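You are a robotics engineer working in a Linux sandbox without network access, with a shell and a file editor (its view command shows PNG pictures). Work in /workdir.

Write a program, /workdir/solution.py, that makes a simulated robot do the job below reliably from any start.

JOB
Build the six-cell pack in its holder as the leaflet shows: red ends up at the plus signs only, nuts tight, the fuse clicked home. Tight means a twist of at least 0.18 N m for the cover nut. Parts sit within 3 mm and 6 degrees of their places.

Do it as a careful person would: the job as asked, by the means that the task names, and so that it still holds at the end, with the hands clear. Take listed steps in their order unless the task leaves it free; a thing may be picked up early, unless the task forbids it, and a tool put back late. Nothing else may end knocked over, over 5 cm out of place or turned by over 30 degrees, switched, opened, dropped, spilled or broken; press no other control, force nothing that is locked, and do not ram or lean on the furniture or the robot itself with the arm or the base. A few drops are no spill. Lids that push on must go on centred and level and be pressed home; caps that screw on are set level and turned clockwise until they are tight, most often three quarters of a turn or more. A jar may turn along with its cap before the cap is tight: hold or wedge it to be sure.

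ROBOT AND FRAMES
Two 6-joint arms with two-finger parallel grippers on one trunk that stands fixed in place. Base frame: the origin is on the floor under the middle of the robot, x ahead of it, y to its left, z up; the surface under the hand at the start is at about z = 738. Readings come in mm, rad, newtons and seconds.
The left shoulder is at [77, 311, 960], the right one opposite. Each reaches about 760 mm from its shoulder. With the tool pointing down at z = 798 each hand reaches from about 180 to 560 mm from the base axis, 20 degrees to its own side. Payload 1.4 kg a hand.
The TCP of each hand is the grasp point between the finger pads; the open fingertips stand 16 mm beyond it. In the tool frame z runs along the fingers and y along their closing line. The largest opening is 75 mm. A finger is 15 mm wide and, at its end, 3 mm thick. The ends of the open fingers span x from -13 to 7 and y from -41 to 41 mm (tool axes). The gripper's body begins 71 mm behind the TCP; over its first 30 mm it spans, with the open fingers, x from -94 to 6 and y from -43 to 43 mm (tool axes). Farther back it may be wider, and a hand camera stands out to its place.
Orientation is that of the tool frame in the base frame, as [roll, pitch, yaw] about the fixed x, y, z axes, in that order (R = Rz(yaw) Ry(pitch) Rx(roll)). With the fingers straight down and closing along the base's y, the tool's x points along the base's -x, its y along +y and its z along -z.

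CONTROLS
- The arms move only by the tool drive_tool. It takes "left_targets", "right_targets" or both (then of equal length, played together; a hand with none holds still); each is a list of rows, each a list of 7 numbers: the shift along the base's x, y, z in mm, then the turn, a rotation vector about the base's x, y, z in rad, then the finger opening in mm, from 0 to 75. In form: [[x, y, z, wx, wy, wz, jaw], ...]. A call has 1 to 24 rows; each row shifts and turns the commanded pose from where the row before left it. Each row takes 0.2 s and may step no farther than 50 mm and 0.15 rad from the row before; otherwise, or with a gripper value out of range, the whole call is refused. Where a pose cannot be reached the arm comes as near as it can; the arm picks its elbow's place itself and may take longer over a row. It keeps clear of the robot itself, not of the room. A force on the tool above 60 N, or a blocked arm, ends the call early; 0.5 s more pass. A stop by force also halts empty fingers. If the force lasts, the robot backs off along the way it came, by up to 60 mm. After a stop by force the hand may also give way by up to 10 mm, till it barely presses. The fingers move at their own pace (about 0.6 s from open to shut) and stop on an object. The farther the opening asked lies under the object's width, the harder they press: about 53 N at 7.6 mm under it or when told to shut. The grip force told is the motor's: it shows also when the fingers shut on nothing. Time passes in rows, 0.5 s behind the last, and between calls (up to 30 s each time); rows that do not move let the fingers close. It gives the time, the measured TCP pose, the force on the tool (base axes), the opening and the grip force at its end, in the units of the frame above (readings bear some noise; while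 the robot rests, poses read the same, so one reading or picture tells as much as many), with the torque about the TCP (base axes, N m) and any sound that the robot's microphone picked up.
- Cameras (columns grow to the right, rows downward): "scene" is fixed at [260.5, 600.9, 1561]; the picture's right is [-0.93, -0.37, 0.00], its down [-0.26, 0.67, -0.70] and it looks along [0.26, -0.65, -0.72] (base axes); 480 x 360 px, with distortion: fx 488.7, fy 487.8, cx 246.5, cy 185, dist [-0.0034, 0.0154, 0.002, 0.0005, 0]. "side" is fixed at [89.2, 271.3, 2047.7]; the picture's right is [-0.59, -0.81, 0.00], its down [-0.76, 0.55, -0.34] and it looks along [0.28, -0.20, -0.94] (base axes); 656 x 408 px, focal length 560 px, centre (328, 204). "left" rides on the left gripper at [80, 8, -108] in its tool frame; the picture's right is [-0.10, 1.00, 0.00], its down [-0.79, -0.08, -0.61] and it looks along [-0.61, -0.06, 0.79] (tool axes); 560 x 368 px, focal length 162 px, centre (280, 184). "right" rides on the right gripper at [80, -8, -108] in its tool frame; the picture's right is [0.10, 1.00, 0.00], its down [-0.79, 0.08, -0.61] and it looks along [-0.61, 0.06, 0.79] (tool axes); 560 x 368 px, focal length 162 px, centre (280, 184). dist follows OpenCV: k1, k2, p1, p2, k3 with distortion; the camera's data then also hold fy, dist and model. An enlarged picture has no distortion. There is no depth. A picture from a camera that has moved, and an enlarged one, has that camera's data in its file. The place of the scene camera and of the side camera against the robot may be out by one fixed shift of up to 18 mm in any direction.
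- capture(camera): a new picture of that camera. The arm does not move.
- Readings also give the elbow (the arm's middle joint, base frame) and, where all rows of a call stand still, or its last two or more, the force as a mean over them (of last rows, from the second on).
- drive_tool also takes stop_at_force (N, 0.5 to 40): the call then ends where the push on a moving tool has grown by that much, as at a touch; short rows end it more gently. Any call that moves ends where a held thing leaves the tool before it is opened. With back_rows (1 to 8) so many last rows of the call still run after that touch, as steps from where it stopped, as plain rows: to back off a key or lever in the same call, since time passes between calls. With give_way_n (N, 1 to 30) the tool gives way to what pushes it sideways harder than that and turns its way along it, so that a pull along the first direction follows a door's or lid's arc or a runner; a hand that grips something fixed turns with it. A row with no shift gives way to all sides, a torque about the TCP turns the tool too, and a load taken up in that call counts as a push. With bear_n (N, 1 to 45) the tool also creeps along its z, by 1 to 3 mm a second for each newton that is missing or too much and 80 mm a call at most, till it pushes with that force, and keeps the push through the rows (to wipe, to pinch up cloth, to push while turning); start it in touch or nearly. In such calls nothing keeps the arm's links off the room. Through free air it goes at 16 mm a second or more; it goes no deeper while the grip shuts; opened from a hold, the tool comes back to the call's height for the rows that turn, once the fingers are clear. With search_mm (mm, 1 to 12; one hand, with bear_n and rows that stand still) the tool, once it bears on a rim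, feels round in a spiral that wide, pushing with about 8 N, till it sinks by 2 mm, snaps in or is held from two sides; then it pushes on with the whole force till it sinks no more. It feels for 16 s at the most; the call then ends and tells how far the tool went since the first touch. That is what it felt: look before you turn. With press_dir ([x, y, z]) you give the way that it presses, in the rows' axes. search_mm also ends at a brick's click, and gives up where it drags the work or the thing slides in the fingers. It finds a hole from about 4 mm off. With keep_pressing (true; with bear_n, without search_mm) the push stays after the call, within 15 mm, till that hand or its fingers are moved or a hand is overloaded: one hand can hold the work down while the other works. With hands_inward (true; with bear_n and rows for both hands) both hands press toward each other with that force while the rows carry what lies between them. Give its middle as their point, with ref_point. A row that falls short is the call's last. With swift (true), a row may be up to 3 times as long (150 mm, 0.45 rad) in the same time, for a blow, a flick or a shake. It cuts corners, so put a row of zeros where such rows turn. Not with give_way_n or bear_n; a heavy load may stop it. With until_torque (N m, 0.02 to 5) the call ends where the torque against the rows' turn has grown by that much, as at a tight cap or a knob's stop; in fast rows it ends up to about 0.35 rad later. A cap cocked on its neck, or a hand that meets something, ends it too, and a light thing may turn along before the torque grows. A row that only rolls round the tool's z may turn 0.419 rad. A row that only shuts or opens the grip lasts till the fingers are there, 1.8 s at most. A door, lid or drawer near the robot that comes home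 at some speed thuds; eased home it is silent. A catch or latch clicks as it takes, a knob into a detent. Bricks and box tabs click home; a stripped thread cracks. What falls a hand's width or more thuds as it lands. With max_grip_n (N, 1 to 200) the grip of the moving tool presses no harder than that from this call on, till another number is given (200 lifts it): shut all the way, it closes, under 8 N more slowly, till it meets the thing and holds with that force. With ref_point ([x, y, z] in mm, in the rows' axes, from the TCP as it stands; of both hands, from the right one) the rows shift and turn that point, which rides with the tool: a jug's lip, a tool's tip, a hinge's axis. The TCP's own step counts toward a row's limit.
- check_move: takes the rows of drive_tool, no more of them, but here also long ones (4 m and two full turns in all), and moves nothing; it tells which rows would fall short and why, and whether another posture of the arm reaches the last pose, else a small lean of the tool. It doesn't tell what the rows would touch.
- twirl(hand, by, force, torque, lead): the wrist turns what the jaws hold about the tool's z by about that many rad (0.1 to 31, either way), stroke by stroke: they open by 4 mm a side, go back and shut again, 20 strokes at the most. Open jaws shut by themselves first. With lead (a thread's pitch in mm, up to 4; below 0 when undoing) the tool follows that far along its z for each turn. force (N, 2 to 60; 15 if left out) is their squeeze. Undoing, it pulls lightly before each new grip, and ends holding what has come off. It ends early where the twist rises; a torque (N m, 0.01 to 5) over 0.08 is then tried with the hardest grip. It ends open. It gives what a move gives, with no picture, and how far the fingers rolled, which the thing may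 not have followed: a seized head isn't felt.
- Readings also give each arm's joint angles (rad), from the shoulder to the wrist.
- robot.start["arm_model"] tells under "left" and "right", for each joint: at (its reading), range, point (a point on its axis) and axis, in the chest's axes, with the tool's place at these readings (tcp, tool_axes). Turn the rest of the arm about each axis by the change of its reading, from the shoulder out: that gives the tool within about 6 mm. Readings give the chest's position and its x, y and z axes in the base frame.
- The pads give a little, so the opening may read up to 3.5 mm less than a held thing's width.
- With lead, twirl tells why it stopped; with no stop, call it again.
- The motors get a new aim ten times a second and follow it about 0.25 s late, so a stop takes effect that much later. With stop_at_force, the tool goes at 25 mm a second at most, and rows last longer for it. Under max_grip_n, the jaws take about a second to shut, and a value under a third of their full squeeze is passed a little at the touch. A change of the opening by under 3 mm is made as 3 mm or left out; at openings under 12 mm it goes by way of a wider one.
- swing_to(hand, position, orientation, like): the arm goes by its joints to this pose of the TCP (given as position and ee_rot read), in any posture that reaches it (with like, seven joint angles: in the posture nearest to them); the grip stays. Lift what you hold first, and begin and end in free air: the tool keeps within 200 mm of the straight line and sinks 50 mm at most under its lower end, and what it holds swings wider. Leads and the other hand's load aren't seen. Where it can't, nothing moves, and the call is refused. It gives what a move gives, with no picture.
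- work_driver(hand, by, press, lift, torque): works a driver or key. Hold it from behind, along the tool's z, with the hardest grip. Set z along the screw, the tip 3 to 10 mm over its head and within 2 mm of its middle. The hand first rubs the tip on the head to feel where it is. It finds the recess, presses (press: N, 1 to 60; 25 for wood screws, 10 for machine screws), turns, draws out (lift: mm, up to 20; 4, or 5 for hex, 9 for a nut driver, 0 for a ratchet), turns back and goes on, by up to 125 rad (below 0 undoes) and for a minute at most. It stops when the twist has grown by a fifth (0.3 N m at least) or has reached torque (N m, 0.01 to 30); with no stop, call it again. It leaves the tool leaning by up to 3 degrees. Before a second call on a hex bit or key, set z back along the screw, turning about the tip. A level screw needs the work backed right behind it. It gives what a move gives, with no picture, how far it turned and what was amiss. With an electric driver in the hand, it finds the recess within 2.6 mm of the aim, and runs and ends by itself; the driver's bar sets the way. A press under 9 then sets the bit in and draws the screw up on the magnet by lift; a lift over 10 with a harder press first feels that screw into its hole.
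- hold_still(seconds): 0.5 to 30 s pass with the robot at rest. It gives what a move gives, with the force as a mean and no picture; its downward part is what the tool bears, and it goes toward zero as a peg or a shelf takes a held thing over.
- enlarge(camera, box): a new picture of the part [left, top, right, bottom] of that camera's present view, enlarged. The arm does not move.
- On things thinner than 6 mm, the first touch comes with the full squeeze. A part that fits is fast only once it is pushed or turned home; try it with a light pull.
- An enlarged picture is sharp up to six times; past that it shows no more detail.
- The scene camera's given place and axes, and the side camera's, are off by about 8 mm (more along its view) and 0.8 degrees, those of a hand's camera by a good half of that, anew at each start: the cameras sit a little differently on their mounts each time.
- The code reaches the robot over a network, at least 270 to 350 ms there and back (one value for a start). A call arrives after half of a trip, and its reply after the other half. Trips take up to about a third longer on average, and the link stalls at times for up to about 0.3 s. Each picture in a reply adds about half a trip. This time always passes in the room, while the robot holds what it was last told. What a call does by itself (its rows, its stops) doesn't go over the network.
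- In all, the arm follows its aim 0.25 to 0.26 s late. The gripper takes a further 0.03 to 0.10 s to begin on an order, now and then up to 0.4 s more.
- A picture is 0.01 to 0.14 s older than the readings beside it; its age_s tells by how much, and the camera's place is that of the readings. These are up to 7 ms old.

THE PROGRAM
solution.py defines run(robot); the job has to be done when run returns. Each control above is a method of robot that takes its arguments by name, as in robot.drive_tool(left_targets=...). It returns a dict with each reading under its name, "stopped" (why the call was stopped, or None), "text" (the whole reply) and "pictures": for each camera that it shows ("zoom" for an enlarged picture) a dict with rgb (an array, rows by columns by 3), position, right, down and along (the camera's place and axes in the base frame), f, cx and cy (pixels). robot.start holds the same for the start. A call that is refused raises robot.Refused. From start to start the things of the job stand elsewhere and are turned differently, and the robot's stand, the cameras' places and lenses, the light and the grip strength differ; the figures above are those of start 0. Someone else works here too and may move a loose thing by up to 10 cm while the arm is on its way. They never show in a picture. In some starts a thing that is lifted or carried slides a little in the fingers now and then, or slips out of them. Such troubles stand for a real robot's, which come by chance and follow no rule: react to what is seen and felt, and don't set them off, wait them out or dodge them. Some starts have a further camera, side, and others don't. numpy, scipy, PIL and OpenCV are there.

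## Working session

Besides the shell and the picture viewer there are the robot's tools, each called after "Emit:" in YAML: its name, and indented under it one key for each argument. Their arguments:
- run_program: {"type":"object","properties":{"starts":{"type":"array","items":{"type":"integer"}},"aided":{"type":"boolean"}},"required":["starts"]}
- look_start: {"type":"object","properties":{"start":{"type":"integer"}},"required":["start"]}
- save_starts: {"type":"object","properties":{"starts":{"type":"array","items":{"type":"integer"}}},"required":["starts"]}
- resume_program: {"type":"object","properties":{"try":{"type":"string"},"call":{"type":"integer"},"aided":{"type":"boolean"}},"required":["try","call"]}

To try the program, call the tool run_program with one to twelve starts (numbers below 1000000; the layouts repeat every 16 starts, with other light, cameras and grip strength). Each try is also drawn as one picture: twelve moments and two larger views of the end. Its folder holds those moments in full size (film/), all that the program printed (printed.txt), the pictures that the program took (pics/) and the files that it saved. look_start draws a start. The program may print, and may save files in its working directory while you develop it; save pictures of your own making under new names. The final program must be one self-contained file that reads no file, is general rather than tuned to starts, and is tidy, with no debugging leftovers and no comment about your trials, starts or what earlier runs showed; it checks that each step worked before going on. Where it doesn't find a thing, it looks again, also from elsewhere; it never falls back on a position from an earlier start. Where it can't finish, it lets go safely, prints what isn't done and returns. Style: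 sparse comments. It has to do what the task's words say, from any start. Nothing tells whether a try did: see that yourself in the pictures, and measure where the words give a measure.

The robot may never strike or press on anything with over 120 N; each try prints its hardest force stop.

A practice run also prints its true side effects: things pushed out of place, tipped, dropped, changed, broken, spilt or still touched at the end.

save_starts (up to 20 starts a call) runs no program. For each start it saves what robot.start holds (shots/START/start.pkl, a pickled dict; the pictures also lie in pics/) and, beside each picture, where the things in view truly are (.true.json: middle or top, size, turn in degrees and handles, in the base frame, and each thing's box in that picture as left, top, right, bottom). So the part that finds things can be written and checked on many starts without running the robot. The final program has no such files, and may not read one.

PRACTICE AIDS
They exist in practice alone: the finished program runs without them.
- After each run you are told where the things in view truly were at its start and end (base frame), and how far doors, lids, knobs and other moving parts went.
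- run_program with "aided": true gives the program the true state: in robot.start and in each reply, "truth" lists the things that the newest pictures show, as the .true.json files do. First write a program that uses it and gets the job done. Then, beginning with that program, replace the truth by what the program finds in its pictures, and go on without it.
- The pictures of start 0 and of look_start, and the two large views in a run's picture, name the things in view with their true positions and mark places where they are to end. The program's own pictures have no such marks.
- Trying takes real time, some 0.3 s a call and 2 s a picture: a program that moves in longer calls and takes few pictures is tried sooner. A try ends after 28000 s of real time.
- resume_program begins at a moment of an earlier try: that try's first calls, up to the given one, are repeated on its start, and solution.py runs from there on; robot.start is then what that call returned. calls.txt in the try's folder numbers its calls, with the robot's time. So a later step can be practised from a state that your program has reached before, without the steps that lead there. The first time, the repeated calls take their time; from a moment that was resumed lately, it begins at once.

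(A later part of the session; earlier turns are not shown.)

```bash
cd /workdir && cat src/c_shapes.py src/d_arm.py src/e_plan.py
```

```text
# ---------------------------------------------------------------- the things
# Holder and case: origin on the plate under the case's middle, x toward the yellow plug, signs at -y.

PLATE, DECK, PITCH, POST, POST_TOP = 8.6, 30.3, 24.5, 46.0, 95.2
CELL_R, CELL_H, CELL_SEAT = 10.5, 70.0, 4.0
BOARD_W, BOARD_H, COVER_H, SOCKET_H, NUT_H = 48.7, 6.0, 56.6, 11.6, 12.0
BOTH = (-1, 1)

HOLDER = [box((0, 0, -PLATE / 2), (159.2, 109.7, PLATE), "wood", 2.5)]
HOLDER += [drum(71 * s, 46.3 * t, 3.5, 0, 1.5, "metal", rims=(1,), sides=False) for s in BOTH for t in BOTH]
HOLDER += [box((0, 33.6 * s, 4.6), (121, 4, 9.2), "white", 2.5) for s in BOTH]
HOLDER += [box((58.5 * s, 0, 4.6), (4, 63.2, 9.2), "white", 2.5) for s in BOTH]

CASE = [box((0, 0, DECK / 2), (109.3, 59.7, DECK), "case", 2), box((59.2, 0, 22), (9, 15.6, 8.2), "yellow")]
CASE += [drum(POST * s, 0, 2.35, DECK, POST_TOP, "metal", 2, rims=(1,)) for s in BOTH]
CASE += [spot(i * PITCH, s * PITCH / 2, 11.77, DECK, "hole", 2) for i in (-1, 0, 1) for s in BOTH]
CASE += [box((i * PITCH, -29.85, 20.1), (16.1, 0.1, 14.2), "red" if i else "white") for i in (-1, 0, 1)]
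CASE += [box((s * PITCH, -29.85, 20.1), size, "white") for s in BOTH for size in ((10.5, 0.2, 2.7), (2.7, 0.2, 10.5))]
CASE += [box((0, -29.85, 20.1), (10.4, 0.2, 2.5), "hole")]

PLUS_CELL = [drum(0, 0, CELL_R, 0, 58.2, "teal"), drum(0, 0, CELL_R, 58.2, 68.3, "red", rims=()),
             drum(0, 0, 9.75, 68.3, 69.8, "red", 1, rims=(1,), sides=False), spot(0, 0, 8.05, 69.8, "white", 1),
             drum(0, 0, 4.0, 69.8, 70.4, "metal", 1, rims=(1,), sides=False)]
MINUS_CELL = [drum(0, 0, CELL_R, 0.5, 11.8, "red"), drum(0, 0, CELL_R, 11.8, 69, "teal", rims=()),
              drum(0, 0, 9.75, 69, 70, "teal", 1, rims=(1,), sides=False), spot(0, 0, 8.03, 70, "metal", 0.7)]

BOARD = [box((0, 0, BOARD_H / 2), (102, BOARD_W, BOARD_H), "white"), box((0, 0, 6.9), (77.9, 46.3, 1.8), "green")]
BOARD += [box((i * PITCH, 0, 7.8), (6.9, 31.8, 0.1), "metal") for i in (-1, 0, 1)]
BOARD += [box((12.2 * s, 11.9 * t, 7.8), (6, 6.2, 0.1), "case") for s in BOTH for t in BOTH]
BOARD += [drum(POST * s, 0, 4.7, BOARD_H, 8.1, "brass", 1, rims=(1,), sides=False) for s in BOTH]
BOARD += [spot(POST * s, 0, 2.75, 8.1, "hole", 1) for s in BOTH]
BOARD += [box((44.8, 15.3 * s, 7.1), (10.9, 15.7, 2.2), "yellow") for s in BOTH]

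COVER = [box((0, 0, 27.1), (110.3, 57.8, 54.2), "glass", 2), box((0, 0, 55.4), (110.3, 57.8, 2.4), "lid"),
         box((0, 0, COVER_H + SOCKET_H / 2), (32.8, 9.9, SOCKET_H), "lid", 1)]
COVER += [spot(POST * s, 0, 3.05, COVER_H, "metal", 0.8) for s in BOTH]

NUT = [drum(0, 0, 9, 0, 11, "red", 1, rims=(0,)), drum(0, 0, 8, 11, NUT_H, "red", 1, rims=(1,), sides=False),
       spot(0, 0, 2.85, NUT_H, "hole", 0.7)]

FUSE = [box((0, 0, 10.1), (29, 9, 20.2), "orange", 1)] + [box((7.9 * s, 0, -5.75), (7.6, 1, 11.5), "metal", 1) for s in BOTH]

CELL_BLOCK = [box((0, 0, 13), (223.5, 51.8, 26), "block", 3)] + [spot(36 * i - 90, 0, 12, 26, "brass", 2) for i in range(6)]
FUSE_BLOCK = [box((0, 0, 3.4), (56, 45.7, 6.8), "block"), box((0, 0, 12.6), (36.7, 14.3, 11.7), "block")]


def fingers(opening):
    """Both fingers in the tool frame."""
    shape = []
    for s in BOTH:
        def at(x, out, z):
            return x, s * (opening / 2 + 0.0236 * (16 - z) + out), z

        tip, heel, bend, back = at(5.5, 0, 16), at(-5.5, 0, 16), at(-21, 0, 0), at(-52.5, 0, -45)
        outer, knee, root = at(5.5, 3, 16), at(6, 6.8, -10.8), at(7, 24.7, -62)
        shape.append(Solid([tip, heel, bend, back, outer, knee, at(-5.5, 3, 16), at(-21, 4.2, 0), at(-52.5, 5.7, -45),
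                            at(6.7, 0, -45), at(6.7, 6.8, -45)], "finger",
                           [(tip, heel), (heel, bend), (bend, back), (outer, knee), (tip, outer)], 0.6))
        shape.append(Solid([knee, root, at(6, 0, -10.8), at(7, 0, -62), at(-60, 0, -62), at(-60, 24.7, -62)], "finger",
                           [(knee, root)]))
    return shape


# ------------------------------------------------------------------ one arm

FRICTION = np.array([2.0, 5.0, 5.0, 3.0, 2.0, 1.0]) / 1000


class Setback(Exception):
    """A step did not come off."""


def glide(A, B, step):
    """Poses along the straight way from A to B, at most step (mm) apart."""
    shift, turn = B[:3, 3] - A[:3, 3], rotvec(B @ inv(A))
    n = int(max(norm(shift), 280 * norm(turn)) / step) + 1
    return [pose(A[:3, 3] + t * shift, rot(t * turn) @ A[:3, :3]) for t in np.arange(1, n + 1) / n]


def sweep(hand, A, B, step):
    """The same with the joints turning evenly, easing in and out."""
    qa, qb = joints(hand, A), joints(hand, B)
    for n in itertools.count(1):
        path = [forward(hand, qa + (qb - qa) * (1 - np.cos(t)) / 2) for t in np.linspace(0, np.pi, n + 1)]
        if all(len(glide(a, b, step)) == 1 for a, b in itertools.pairwise(path)):
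            return path[1:]


class Arm:
    """Works in true poses: the offsets of the joints and of the camera's mount are learnt from pictures."""

    def __init__(self, robot, hand):
        self.robot, self.hand, self.reply = robot, hand, robot.start
        self.lens = robot.start["pictures"][hand]
        self.errors, self.jaw, self.drag = np.zeros(12), 75.0, np.zeros(6)
        self.goal = self.T
        self.mount = inv(self.T) @ camera_pose(self.lens)

    def read(self, name):
        return np.array(self.reply[f"{self.hand}_{name}"], float)

    @property
    def T(self):
        q = joints(self.hand, pose(self.read("position"), Rotation.from_euler("xyz", self.read("ee_rot")).as_matrix()))
        return forward(self.hand, q + self.errors[:6])

    @property
    def eye(self):
        """The camera in the tool frame."""
        return self.mount @ twist(self.errors[6:])

    @property
    def width(self):
        return float(self.read("width"))

    def play(self, path, jaws=None, **options):
        """Drives through the poses, the jaws through their openings. False if the call was stopped."""
        angles = [joints(self.hand, T) for T in [self.goal, *path]]
        if any(q is None for q in angles):
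            raise Setback("out of reach")
        drags = [self.drag]
        for step in np.diff(angles, axis=0):
            drags.append(np.clip(drags[-1] + 2 * step, -FRICTION, FRICTION))
        aims = [forward(self.hand, q - self.errors[:6] + drag) for q, drag in zip(angles, drags)]
        rows = [[*(b[:3, 3] - a[:3, 3]), *rotvec(b @ inv(a)), jaw]
                for (a, b), jaw in zip(itertools.pairwise(aims), jaws or itertools.repeat(self.jaw))]
        for i in range(0, len(rows), 24):
            self.reply = self.robot.drive_tool(**{f"{self.hand}_targets": np.array(rows[i:i + 24]).tolist()}, **options)
            self.jaw, self.drag = rows[i:i + 24][-1][6], drags[i:i + 25][-1]
            if self.reply["stopped"] or "bear_n" in options:
                self.goal = self.T
                return not self.reply["stopped"]
        self.goal = path[-1]
        return True

    def move(self, T, step=20, **options):
        return self.play(glide(self.goal, T, step), **options)

    def shift(self, d, step=20, **options):
        return self.move(shifted(self.goal, d), step, **options)

    def trim(self, T=None, within=1.5, tries=3):
        """Takes up what the soft joints leave between the tool and its goal."""
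        T = self.goal if T is None else T
        for _ in range(tries):
            miss = untwist(inv(T) @ self.T)
            if max(norm(miss[:3]), 100 * norm(miss[3:])) < within:
                break
            self.goal = self.T
            self.move(T)

    def grip(self, jaw, force=200):
        self.play([self.goal], [float(np.clip(jaw, 0, 75))], max_grip_n=force)

    def look(self, points, pad=3):
        """An enlarged picture that holds these points, as far as the camera can see them."""
        whole = View(self.lens, self.T @ self.eye)
        uv = np.clip(whole.project(points), 0, whole.size)
        size = whole.size * np.clip(((np.ptp(uv, axis=0) + 2 * pad) / whole.size).max(), 1 / 6, 1)
        corner = np.clip((uv.min(0) + uv.max(0) - size) / 2, 0, whole.size - size)
        return self.zoom(np.r_[corner, corner + size])

    def zoom(self, frame):
        picture = self.robot.enlarge(camera=self.hand, box=np.rint(frame).astype(int).tolist())["pictures"]["zoom"]
        q = joints(self.hand, camera_pose(picture) @ inv(self.mount))
        view = View(picture, forward(self.hand, q + self.errors[:6]) @ self.eye)
        view.q, view.tool = q, view.T @ inv(self.eye)
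        return view


class Calibration:
    """Solves for both arms' errors and the holder's pose from sightings of the holder and the fingers."""
    SIGMA = np.r_[[0.04] * 6, [4.0] * 3, [0.01] * 3]

    def __init__(self, arms):
        self.arms, self.sightings, self.holder = arms, [], None

    def add(self, arm, view, fit, on_hand=False):
        slack = spread(0.4, 0.5) if on_hand else spread(0.7, 0.1, fit.T, view.tool)
        cov = 9 * np.linalg.inv(fit.info + 1e-6 * np.eye(6)) + slack
        self.sightings.append((arm, None if on_hand else view.q, inv(fit.T) @ view.T,
                               np.linalg.inv(np.linalg.cholesky(cov))))
        if self.holder is None and not on_hand:
            self.holder = flat(fit.T[:3, 3], heading(fit.T[:3, 0]))
        start = np.r_[np.zeros(4), *(a.errors for a in self.arms)]
        best = least_squares(self.misfit, start, x_scale="jac", loss="soft_l1", f_scale=2.5, max_nfev=12).x
        for a, errors in zip(self.arms, best[4:].reshape(-1, 12)):
            a.errors = errors
            a.goal = a.T
        if self.holder is not None:
            self.holder = self.holder @ flat(best[:3], best[3])

    def misfit(self, v):
        errors = dict(zip(self.arms, v[4:].reshape(-1, 12)))
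        rest = [v[:4] / (100, 100, 100, 1), *(e / self.SIGMA for e in errors.values())]
        for arm, q, camera, whiten in self.sightings:
            eye = arm.mount @ twist(errors[arm][6:])
            if q is not None:
                eye = inv(self.holder @ flat(v[:3], v[3])) @ forward(arm.hand, q + errors[arm][:6]) @ eye
            rest.append(whiten @ untwist(camera @ inv(eye)))
        return np.concatenate(rest)


# ------------------------------------------------------ clearance and grasps

class Hull:
    """Convex pieces that stand for a body when clearances are reckoned."""

    def __init__(self, solids, step=4.0):
        most = max(len(s.offsets) for s in solids)
        self.normals = np.array([np.resize(s.normals, (most, 3)) for s in solids])
        self.offsets = np.array([np.resize(s.offsets, most) for s in solids])
        self.middles, self.radii = np.array([s.middle for s in solids]), np.array([s.radius for s in solids])
        points = []
        for s in solids:
            faces = abs(s.corners @ s.normals.T - s.offsets) < 1e-3
            for i, j in itertools.combinations(range(len(s.corners)), 2):
                if (faces[i] & faces[j]).sum() > 1:
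                    points.append(np.linspace(s.corners[i], s.corners[j], int(norm(s.corners[i] - s.corners[j]) / step) + 2))
        self.points = np.unique(np.vstack(points).round(1), axis=0)
        self.middle = self.points.mean(0)
        self.radius = norm(self.points - self.middle, axis=1).max()

    def distance(self, points, within):
        points = points[norm(points - self.middle, axis=1) < self.radius + within]
        if not len(points):
            return within
        near = (norm(points.mean(0) - self.middles, axis=1) < self.radii + within + norm(np.ptp(points, axis=0)))
        planes = points @ self.normals[near].reshape(-1, 3).T - self.offsets[near].ravel()
        return planes.reshape(len(points), near.sum(), self.offsets.shape[1]).max(2).min(initial=within)

    def gap(self, T, other, at, within=25.0):
        M = inv(at) @ T
        if norm(apply(M, self.middle) - other.middle) > self.radius + other.radius + within:
            return within
        return min(other.distance(apply(M, self.points), within), self.distance(apply(inv(M), other.points), within))


def slab(low, high):
    return Solid(list(itertools.product(*zip(low, high))), "table")


def prism(x, y, r, z0, z1):
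    a = (np.arange(8) + 0.5) * np.pi / 4
    return Solid([(x + 1.04 * r * np.cos(t), y + 1.04 * r * np.sin(t), z) for t in a for z in (z0, z1)], "table")


@functools.cache
def finger_hull(opening):
    return Hull(fingers(opening), 3)


def wrist_hull():
    stalk = Solid([(x, y, z + h) for x, z in ((-20, -160), (80, -108)) for y in (-12, 12) for h in (-10, 10)], "table")
    return Hull([slab((-96, -64, -101), (8, 64, -58)), prism(-44, 0, 40, -170, -101), prism(-44, 0, 62, -270, -150),
                 slab((63, -24, -125), (97, 24, -91)), stalk], 8)


WRIST = wrist_hull()
TILTS = rad(np.arange(-35, 71, 5))
PINCH = np.array([-1.5, 0, 8.5])
TIP_CORNERS = np.array([(x, y, 16) for x in (-5.5, 5.5) for y in (-1, 1)])


class Kind:
    """grips: (closing axis, middle, width) in the thing's own frame. turns: the yaws that leave it looking the same."""

    def __init__(self, name, shape, solids, grips=(), turns=1):
        self.name, self.shape, self.hull, self.grips = name, shape, Hull(solids), grips
        self.turns = [flat((0, 0, 0), k * 2 * np.pi / turns) for k in range(turns)]
        self.round = turns > 2


def round_kind(name, shape, r, height, grip_height):
    return Kind(name, shape, [prism(0, 0, r, 0, height)], [(EX, EZ * grip_height, 2 * r)], 24)


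PLUS = round_kind("red-up cell", PLUS_CELL, CELL_R, CELL_H, CELL_H - 5.5)
MINUS = round_kind("red-down cell", MINUS_CELL, CELL_R, CELL_H, CELL_H - 5.5)
THUMB_NUT = round_kind("nut", NUT, 9, NUT_H, 8)
CONTACT_BOARD = Kind("contact board", BOARD, [slab((-51, -24.4, 0), (51, 24.4, 8))], [(EY, EZ * 5, BOARD_W)])
PACK_COVER = Kind("cover", COVER, [slab((-55, -29, 0), (55, 29, COVER_H)), slab((-16.4, -5, COVER_H), (16.4, 5, 68.2))],
                  [(EY, EZ * (COVER_H - 12), 57.8), (EX, EZ * (COVER_H + 8), 32.8), (EY, EZ * (COVER_H + 8), 9.9)], 2)
PLUG_FUSE = Kind("fuse", FUSE, [slab((-14.5, -4.5, 0), (14.5, 4.5, 20.2)), slab((-11.7, -0.5, -11.5), (11.7, 0.5, 0))],
                 [(EX, EZ * 13, 29)], 2)
PLATE_KIND = Kind("holder", HOLDER, [slab((-80, -55, -PLATE), (80, 55, 1)), slab((-60.5, -35.6, 0), (60.5, 35.6, 9.2))])
CELL_CASE = Kind("case", CASE, [slab((-55, -30, 0), (64, 30, DECK)), *(prism(POST * s, 0, 2.4, DECK, POST_TOP) for s in BOTH)])
CELL_RACK = Kind("cell block", CELL_BLOCK, [slab((-112, -26, 0), (112, 26, 26))], turns=2)
FUSE_RACK = Kind("fuse block", FUSE_BLOCK, [slab((-28, -23, 0), (28, 23, 7)), slab((-18.4, -7.2, 7), (18.4, 7.2, 18.5))], turns=2)


class Thing:
    def __init__(self, kind, T):
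        self.kind, self.T = kind, T

    @property
    def corners(self):
        return apply(self.T, corners_of(self.kind.shape))

    @property
    def upright(self):
        return self.T[2, 2] > 0.9

    @property
    def face(self):
        """Its pose at the origin when it rests level on the same face as now."""
        if self.upright:
            return np.eye(4)
        return pose(EZ * self.kind.hull.points[:, 1].max().clip(0, CELL_R), rot(EX * np.sign(self.T[2, 1]) * np.pi / 2))


def clearance(T, opening, things, table):
    """The room (mm) round the fingers, and round the rest of the hand, at this pose."""
    tips = finger_hull(round(opening))
    return (min((tips.gap(T, t.kind.hull, t.T) for t in things), default=25.0),
            min([apply(T, WRIST.points)[:, 2].min() - table, *(WRIST.gap(T, t.kind.hull, t.T) for t in things)]))


def comfort(hand, T, opening, things, table):
    """How well a pose suits an arm: 1 is easy, under 0 won't do."""
    free = leeway(hand, T)
    if free < 0.06 or (free := min(free, leeway(hand, shifted(T, 50 * EZ)) + 0.03)) < 0.06:
        return -1.0
    q = joints(hand, T)
    tips, rest = clearance(T, opening, things, table)
    marks = np.array([(free - 0.06) / 0.3, (q[2] - 0.6) / 0.6, (tips - 0.5) / 5, (rest - 4) / 16])
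    if marks.min() < 0:
        return -1.0
    return 0.3 + min(1.0, marks.min()) + 0.05 * np.minimum(marks, 1).sum() - 0.08 * (abs(q[4] - np.pi / 2) + abs(T[2, 0] + 0.4))


def grasps(kind, face):
    """(width, tool pose in the thing's frame) for each way to pinch a thing that rests like face."""
    for (axis, middle, width), sign, tilt in itertools.product(kind.grips, BOTH, TILTS):
        if sign > 0 or not kind.round or face[2, 2] < 0.9:
            P = tool((0, 0, 0), heading(sign * face[:3, :3] @ axis) - np.pi / 2, tilt)
            P = shifted(P, apply(face, middle) - apply(P, PINCH))
            yield width, inv(face) @ shifted(P, EZ * max(0.0, 1 - apply(P, TIP_CORNERS)[:, 2].min()))
```

```bash
cd /workdir && cat src/f_bench.py exp/common.py exp/e3.py dev/build.py dev/spy.py dev/see.py
```

```text
# ----------------------------------------------------- seeing and handling

PARK = {hand: tool((250, 400 * s, 950), rad(10 * s), 0) for hand, s in SIDE.items()}


Plan = collections.namedtuple("Plan", "ease arm width start goal grasp")
EASE = operator.attrgetter("ease")


class Bench:
    """What lies where, and the moves that are the same for every part."""

    def __init__(self, robot):
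        self.robot, self.things, self.table = robot, [], 738.0
        self.arms = [Arm(robot, hand) for hand in SIDE]

    def rest(self, thing):
        return [t for t in self.things if t is not thing]

    def scenery(self, arm, view, thing):
        """The other bodies that may hide a thing, or lie behind it."""
        near = [t for t in self.rest(thing) if norm(t.T[:2, 3] - thing.T[:2, 3]) < 260]
        return [(fingers(round(arm.width, 1)), view.tool, 1.5), *((t.kind.shape, t.T, 0.0) for t in near)]

    def fit(self, arm, view, thing, cov, slack, guesses=None):
        """Updates a thing's pose if the view shows it."""
        fit = locate(view, thing.kind.shape, guesses or [thing.T], cov, slack, self.scenery(arm, view, thing))
        seen = fit.score > 0.5 and fit.count > 25
        if seen:
            thing.T = fit.T
        return seen

    def sight(self, arm, thing, slack):
        """Looks at a thing that rests on something."""
        view = arm.look(np.vstack([thing.corners + d for d in slack * np.array([EX, -EX, EY, -EY])]))
        turn = 0.1 if thing.kind.round else slack
        return self.fit(arm, view, thing, spread((slack, slack, 1.5), (0.4, 0.4, turn), thing.T, flat(thing.T[:3, 3])), slack)

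    def sight_held(self, arm, thing, hold, slack, view=None):
        """The held thing's pose in the tool frame, seen afresh."""
        thing.T = arm.T @ hold
        view = view or arm.look(np.vstack([thing.corners + d for d in slack * np.vstack([np.eye(3), -np.eye(3)])]))
        thing.T = view.tool @ hold
        cov = spread((slack, 0.5, slack), (0.7, slack, 0.7), thing.T, view.tool @ pose(PINCH))
        if not self.fit(arm, view, thing, cov, 1.5 * slack):
            raise Setback(f"the {thing.kind.name} is not in the fingers as it was taken")
        return inv(view.tool) @ thing.T

    def travel(self, arm, T, hang=20.0):
        """Up, across and down again; hang is how far the load reaches below the tool."""
        for other in self.arms:
            if other is not arm and norm(other.goal - PARK[other.hand]) > 30:
                self.cross(other, PARK[other.hand], 20.0)
        self.cross(arm, T, hang)

    def cross(self, arm, T, hang):
        ceiling = self.table + 135 + hang
        ends = []
        for P in (arm.goal, T):
            low = min(P[2, 3], apply(P, WRIST.points)[:, 2].min() + hang - 10)
            lifts = [shifted(P, EZ * h) for h in np.linspace(max(0, ceiling - low), 0, 8)]
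            ends.append(next((L for L in lifts if leeway(arm.hand, L) > 0.03), P))
        path = glide(arm.goal, ends[0], 25) + sweep(arm.hand, *ends, 35) + glide(ends[1], T, 25)
        if not arm.play(path):
            raise Setback("the arm was stopped on its way")

    def ease(self, thing, arm, width, T):
        return comfort(arm.hand, T, width + 8, self.rest(thing), self.table)

    def endings(self, thing, goals, raised=0.0):
        """Every grasp with which an arm can set the thing at one of the goals."""
        plans = [max((Plan(self.ease(thing, arm, width, shifted(T @ G, EZ * raised)), arm, width, None, T, G) for T in goals),
                     key=EASE) for arm in self.arms for width, G in grasps(thing.kind, thing.face)]
        return [p for p in plans if p.ease > 0]

    def join(self, thing, endings, starts):
        """The best of these grasps for a thing that lies at one of the starts, or None."""
        best = None
        for plan in sorted(endings, key=EASE, reverse=True):
            if best and plan.ease + 0.2 * (plan.ease + 1.5) < best.ease:
                break
            for T in starts:
                here = self.ease(thing, plan.arm, plan.width, T @ plan.grasp)
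                ease = min(here, plan.ease) + 0.2 * (here + plan.ease)
                if here > 0 and (best is None or ease > best.ease):
                    best = plan._replace(ease=ease, start=T)
        return best

    def starts(self, thing):
        return [thing.T @ S for S in thing.kind.turns] if thing.kind.round and thing.upright else [thing.T]

    def stopover(self, thing, endings):
        """A plan that sets the thing down where one of the endings can take it up again, or None."""
        spots = [flat((x, y, self.table), yaw) @ thing.face for x in range(290, 500, 50) for y in range(-300, 301, 60)
                 for yaw in rad(np.arange(0, 360, 30))]
        spots = [T for T in spots if all(thing.kind.hull.gap(T, t.kind.hull, t.T, 31) > 30 for t in self.rest(thing))]
        onward = sorted(filter(None, (self.join(thing, endings, [T]) for T in spots)), key=EASE, reverse=True)
        takings, best = self.endings(thing, self.starts(thing)), None
        for second in onward[:80]:
            first = self.join(thing, takings, [second.start])
            if first and (best is None or min(first.ease, second.ease) > best.ease + 0.02):
                best = first._replace(ease=min(first.ease, second.ease), start=first.goal, goal=first.start)
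        return best
def truth(robot,name):
    return [t for t in robot.start['truth'] if t['name']==name and t['centre'][1]<600]
PARK={h:tool((250,400*s,950),rad(10*s),0) for h,s in SIDE.items()}
def travel(arm,T): 
    arm.play(sweep(arm.hand,arm.goal,T,38))
def own(arm,view): return [(fingers(arm.width),view.tool,2)]
def setup(robot,hands=('left','right')):
    arms=[Arm(robot,h) for h in SIDE]; cal=Calibration(arms); A={a.hand:a for a in arms}
    for a in arms: travel(a,PARK[a.hand])
    c=truth(robot,'cell case')[0]; H=flat(np.r_[c['centre'][:2],c['foot_top_z'][0]],rad(c['yaw']))@flat((-4.5,0,0))
    shape=HOLDER+CASE
    for a in arms:
        if a.hand not in hands: continue
        s=SIDE[a.hand]; travel(a,tool((300,350*s,950),0,0)); a.grip(30)
        v=a.look(apply(a.T,[(0,-25,25),(0,25,25),(10,0,-25),(-30,0,-10)])); f=locate(v,fingers(a.width),[v.tool],spread(4,0.6,v.tool,v.T),12); cal.add(a,v,f,True); a.grip(75)
        az=heading(H[:3,3]-(60,300*s,0))
        for k,(d,yaw,tilt) in enumerate([((-90,40*s,190),0,20),((-30,0,150),35,40),((-30,0,150),-35,40),((-130,0,150),-50*s,5),((0,0,170),0,55),((-150,80*s,130),20*s,10)]):
            T=tool(H[:3,3]+d,az+rad(yaw),rad(tilt))
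            if leeway(a.hand,T)<0.15: say('skip',k); continue
            travel(a,T); v=a.look(apply(H,corners_of(shape)),10)
            f=locate(v,shape,[H],spread(8,2,H,v.T)+spread(5,1),25,own(a,v))
            if f.score>0.6: cal.add(a,v,f); H=cal.holder
            say('   err',np.degrees(a.errors[:6]),a.errors[6:9],np.degrees(a.errors[9:]),show(H))
        travel(a,PARK[a.hand])
    say('resid',cal.misfit(np.r_[np.zeros(4),*(a.errors for a in arms)])[28:].reshape(-1,6))
    _pk.dump(([a.errors for a in arms],[a.mount for a in arms],H),open('cal.pkl','wb'))
    return A,H
def restore(robot,path):
    arms=[Arm(robot,h) for h in SIDE]; e,m,H=_pk.load(open(path,'rb'))
    for a,x,y in zip(arms,e,m): a.errors=x; a.mount=y; a.goal=a.T
    return {a.hand:a for a in arms},H
def true_things(H,n=0,hook=None):
    import json,glob
    out={}
    for f in glob.glob(f'/workdir/shots/{n}/pics/*.true.json'):
        for t in json.load(open(f))['things']: out[(t['name'],tuple(t['centre']))]=t
    ts=[t for t in out.values() if t['centre'][1]<600]; c=[t for t in ts if t['name']=='cell case'][0]
    if hook: H=hook(flat(np.r_[c['centre'][:2],c['foot_top_z'][0]],rad(c['yaw']))@flat((-4.5,0,0)))
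    M=H@inv(flat(np.r_[c['centre'][:2],c['foot_top_z'][0]],rad(c['yaw']))@flat((-4.5,0,0))); res=[]
    for t in ts:
        k={'round cell':MINUS if t['tilt']==180 else PLUS,'contact board':CONTACT_BOARD,'pack cover':PACK_COVER,'cover nut':THUMB_NUT,'plug-in fuse':PLUG_FUSE,'fuse block':FUSE_RACK,'cell block':CELL_RACK}.get(t['name'])
        if k is None: continue
        T=M@flat(np.r_[t['centre'][:2],t['foot_top_z'][0]],rad(t['yaw']))
        if k is PLUG_FUSE: T=M@flat(t['centre'],rad(t['yaw']))@pose(R=rot(EX*rad(t['tilt'])))@pose((0,0,-4.35))
        if k is PLUS and t['tilt']==90: T=M@flat(t['centre'],rad(t['yaw']))@pose(R=rot(EZ*np.pi/2)@rot(EX*np.pi/2))@pose((0,0,-35))
        res.append(Thing(k,T))
    return res
KINDS={k.name:k for k in list(globals().values()) if isinstance(k,Kind)}
def keep(b): _pk.dump([(t.kind.name,t.T) for t in b.things],open('things.pkl','wb'))
def resume(robot,n,cal,things):
    robot.start=dict(robot.start,pictures=_pk.load(open(f'/workdir/shots/{n}/start.pkl','rb'))['pictures'])
    b=world(robot,n,cal); b.things=[Thing(KINDS[k],T) for k,T in _pk.load(open(things,'rb'))]
    b.holder,b.case=one(b,PLATE_KIND),one(b,CELL_CASE)
    for a in b.arms: a.jaw=a.width if a.read('grip_force')<5 else 0
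    return b
def one(b,kind): return [t for t in b.things if t.kind is kind][0]
def state(b,a,thing,hold,tag='',slack=2):
    thing.T=a.T@hold; v=a.look(np.vstack([thing.corners,b.case.corners])); thing.T=v.tool@hold
    b.fit(a,v,b.case,spread((4,4,2),(0.5,0.5,2)),3); hold=b.sight_held(a,thing,hold,slack,v); say('   STATE',tag,show(inv(b.case.T)@thing.T),'hold',show(hold)); return hold
def world(robot,n,cal):
    b=Bench(robot); A,H=restore(robot,cal); b.arms=list(A.values()); b.table=H[2,3]-PLATE
    b.holder,b.case=Thing(PLATE_KIND,H),Thing(CELL_CASE,H); b.things=true_things(H,n)+[b.holder,b.case]
    return b
def pick(b,thing,plan):
    a=plan.arm; G=plan.grasp; thing.T=plan.start; a.jaw=min(75,plan.width+14)
    up=max(thing.corners[:,2].max()+12-apply(thing.T@G,TIP_CORNERS)[:,2].min(),0)
    b.travel(a,shifted(thing.T@G,EZ*(up+35)))
    assert b.sight(a,thing,12)
    a.move(shifted(thing.T@G,EZ*up),10); a.trim(); assert b.sight(a,thing,4)
    a.move(thing.T@G,8); a.trim(within=1.2); 
    hold=inv(a.T)@thing.T
    a.grip(0); a.shift(EZ*40,10)
    h2=b.sight_held(a,thing,hold,4); say('hold change',show(inv(hold)@h2))
    return h2
def servo(b,a,thing,hold,rel,tol=0.6,n=6):
    for i in range(n):
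        thing.T=a.T@hold
        v=a.look(np.vstack([thing.corners,b.case.corners]))
        thing.T=v.tool@hold
        assert b.fit(a,v,b.case,spread((4,4,2),(0.5,0.5,2)),6 if i==0 else 3)
        hold=b.sight_held(a,thing,hold,1.5,v)
        want=b.case.T@rel
        if thing.kind.round: want=flat(want[:3,3],0)@pose(R=rot(between(thing.T[:3,2],EZ))@thing.T[:3,:3])
        e=untwist(inv(want)@thing.T); d=thing.T[:3,3]-want[:3,3]; say('   servo',d,np.degrees(e[3:]))
        if norm(d[:2])<tol and abs(d[2])<2: break
        a.goal=v.tool; a.move(want@inv(hold))
    return hold
def set_down(b,thing,plan,hold):
    a=plan.arm; T=plan.goal@inv(hold)
    b.travel(a,shifted(T,EZ*15),30); a.trim(); a.move(shifted(T,-EZ*2),4); thing.T=plan.goal
    a.grip(plan.width+14); a.shift(EZ*50,10); b.sight(a,thing,10)
def fetch(b,thing,goals,raised=0):
    E=b.endings(thing,goals,raised); plan=b.join(thing,E,b.starts(thing))
    if plan is None:
        st=b.stopover(thing,E); say('VIA',st.arm.hand,showtool(st.start@st.grasp),showtool(st.goal@st.grasp)); set_down(b,thing,st,pick(b,thing,st))
        plan=b.join(thing,b.endings(thing,goals,raised),b.starts(thing))
    say('PLAN',plan.arm.hand,plan.ease,showtool(plan.start@plan.grasp),showtool(plan.goal@plan.grasp))
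    return plan,pick(b,thing,plan)
def watch(b,worker,X):
    o=[a for a in b.arms if a is not worker][0]; s=SIDE[o.hand]
    T=tool(X+(-130,170*s,90),rad(-20*s),rad(35)); b.cross(o,T,20); return o
def spy_on(b,o,thing,tag,slack=4):
    v=o.look(np.vstack([thing.corners,b.case.corners]),5); C=b.case.T
    rel=inv(C)@thing.T; ok=b.fit(o,v,b.case,spread((4,4,3),(0.5,0.5,1)),8); thing.T=b.case.T@rel
    ok2=b.fit(o,v,thing,spread(slack,3),2*slack); rel=inv(b.case.T)@thing.T; say('   SPY',tag,ok,ok2,show(rel)); b.case.T=C; thing.T=C@rel; return rel
def run(robot):
    b=resume(robot,0,'/workdir/runs/008_start0/cal.pkl','/workdir/runs/010_start0/things.pkl')
    t=one(b,CONTACT_BOARD); a=b.arms[1]; t.T=b.case.T@pose((0,0,114.4)); hold=b.sight_held(a,t,inv(a.T)@t.T,5)
    o=watch(b,a,b.case.T[:3,3]+EZ*90)
    for z in (104,99,99,99):
        t.T=a.T@hold; rel=spy_on(b,o,t,'hover'); d=b.case.T@pose((0,0,z))@inv(t.T); a.goal=a.T; a.move(d@a.T)
    t.T=a.T@hold; rel=spy_on(b,o,t,'hover'); keep(b); _pk.dump(hold,open('hold.pkl','wb')); say('MARK')
    a.shift(-EZ*7,2); t.T=a.T@hold; spy_on(b,o,t,'down')
    a.play([a.goal]*3,bear_n=4,search_mm=3,press_dir=[0,0,-1]); t.T=a.T@hold; spy_on(b,o,t,'searched'); hold=b.sight_held(a,t,hold,4)
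"""build.py [main.py] : dev build (logging + optional replacement run); build.py final : the plain program"""
import glob,sys
text=''.join(open(f).read() for f in sorted(glob.glob('/workdir/src/[a-y]_*.py')))
if sys.argv[1:]!=['final']:
    for f in sys.argv[1:]: text+='\n\n'+open(f).read()
    text+='\n\n'+open('/workdir/dev/spy.py').read()
open('/workdir/solution.py','w').write(text)
compile(text,'solution.py','exec'); print(len(text.split('\n')),'lines')
import pickle as _pk, time as _tm, sys as _sys, os as _os, traceback as _tb, builtins as _bi
np.set_printoptions(precision=2, suppress=True, linewidth=220)
_log=None; _n=[0,0]
def say(*a):
    print(*[round(float(x),2) if isinstance(x,(float,np.floating)) else x for x in a],file=_log,flush=True)
def print(*a,**k):
    if 'file' not in k: _bi.print('>>',*a,file=_log,flush=True)
    _bi.print(*a,**k)
def _who(depth=2,n=2):
    f=_sys._getframe(depth); out=[]
    while f and len(out)<n:
        if f.f_code.co_name not in('play','move','shift','zoom','look','<lambda>','_play','_locate','_zoom','<listcomp>','<genexpr>'): out.append(f.f_code.co_name)
        f=f.f_back
    return '<'.join(out)
def show(T): return f"{np.round(T[:3,3],1)} {np.round(np.degrees(Rotation.from_matrix(T[:3,:3]).as_euler('xyz')),1)}"
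def showtool(T): return f"{np.round(T[:3,3],1)} y{np.degrees(heading(np.cross(T[:3,1],EZ))):.0f} t{np.degrees(np.arctan2(-T[2,0],-T[2,2])):.0f}"
class _Robot:
    def __init__(s,r): s._r=r; s.start=r.start; s.Refused=r.Refused
    def __getattr__(s,name):
        f=getattr(s._r,name)
        def call(**k):
            _n[1]+=1; r=f(**k)
            if name=='drive_tool':
                with open('rows.pkl','ab') as o: _pk.dump((_n[1],k,{a:b for a,b in r.items() if a not in('pictures','truth')}),o)
            return r
        return call
_play0=Arm.play
def _play(self,path,jaws=None,**o):
    ok=_play0(self,path,jaws,**o); r=self.reply
    notes=[l for l in r['text'].split('\n') if l and not l.startswith(('time:','left_','right_','chest','left joints allow','right joints allow'))]
    say(f"#{_n[1]} {self.hand[0]} {_who()} n{len(path)} {showtool(path[-1])} miss{np.round(self.T[:3,3]-path[-1][:3,3],1)} F{np.round(self.read('contact_force')).astype(int)} M{np.round(self.read('torque'),2)} w{self.width}/{self.read('grip_force'):.0f}",o or '',*notes)
    return ok
Arm.play=_play
_zoom0=Arm.zoom
def _zoom(self,frame):
    v=_zoom0(self,frame); v.n=_n[1]
    _os.makedirs('v',exist_ok=True)
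    cv2.imwrite(f'v/{v.n:04d}.png',v.rgb[:,:,::-1])
    _pk.dump(dict(f=v.f[0],cx=v.centre[0]+.5,cy=v.centre[1]+.5,T=v.T,tool=v.tool,q=v.q,hand=self.hand,width=self.width,who=_who()),open(f'v/{v.n:04d}.pkl','wb'))
    return v
Arm.zoom=_zoom
def _name(shape):
    return next((k for k,x in globals().items() if x is shape),f'shape{len(shape)}')
_locate0=locate
def _locate(view,shape,guesses,cov,slack,others=(),keep=3):
    t=_tm.process_time(); f=_locate0(view,shape,guesses,cov,slack,others,keep); t=_tm.process_time()-t
    n=getattr(view,'n',0)
    say(f"  @{n} {_who(n=2)} {_name(shape)} s{f.score:.2f} n{f.count} {show(f.T)} moved{np.round(f.T[:3,3]-guesses[0][:3,3],1)} {t:.1f}s")
    if n:
        with open(f'v/{n:04d}.fits','ab') as o: _pk.dump(dict(shape=_name(shape),T=f.T,guesses=guesses,cov=cov,slack=slack,others=[(_name(s),T,g) for s,T,g in others],score=f.score),o)
    return f
locate=_locate
_run0=run
def run(robot):
    global _log
    _log=open('log.txt','w'); _pk.dump({a:b for a,b in robot.start.items() if a!='pictures'},open('start.pkl','wb')); t=_tm.time()
    try: _run0(_Robot(robot))
    except Exception:
        _tb.print_exc(file=_log); _bi.print(_tb.format_exc()[-600:])
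    say('calls',_n[1],'real',_tm.time()-t,'cpu',_tm.process_time())
"""see.py RUN cols scale n1 n2 ... : tiles the pictures of a run with their fits"""
from lib import *
def run_dir(r): return glob.glob(f'/workdir/runs/{r}*')[0] if '/' not in r else r
def get(r,n):
    d=load(f'{run_dir(r)}/v/{n:04d}.pkl'); d['rgb']=cv2.imread(f'{run_dir(r)}/v/{n:04d}.png')[:,:,::-1].copy()
    v=View(d,d['T']); v.tool=d['tool']; v.d=d; v.fits=[]
    f=f'{run_dir(r)}/v/{n:04d}.fits'
    if os.path.exists(f):
        with open(f,'rb') as o:
            while True:
                try: v.fits.append(pickle.load(o))
                except EOFError: break
    def shp(s): return globals()[s] if s in globals() else fingers(d['width']) if s=='shape4' else HOLDER+CASE
    for x in v.fits: x['shape']=shp(x['shape']); x['others']=[(shp(s),T,g) for s,T,g in x['others']]
    return v
if __name__=='__main__':
    r,cols,k=sys.argv[1],int(sys.argv[2]),float(sys.argv[3]); ims=[]
    for n in sys.argv[4:]:
        plain=n.endswith('p'); v=get(r,int(n.rstrip('p'))); im=cv2.resize(v.rgb[:,:,::-1],None,fx=k,fy=k,interpolation=cv2.INTER_CUBIC)
        for x in ([] if plain else v.fits): im=overlay(v,[(x['shape'],x['T'])],k,x['others'],im)
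        im=np.ascontiguousarray(im[::-1,::-1]); cv2.putText(im,n,(4,16),0,0.55,(0,255,255),1); ims.append(im)
    while len(ims)%cols: ims.append(0*ims[0])
    cv2.imwrite('/workdir/out/a.png',np.vstack([np.hstack(ims[i:i+cols]) for i in range(0,len(ims),cols)]))
```

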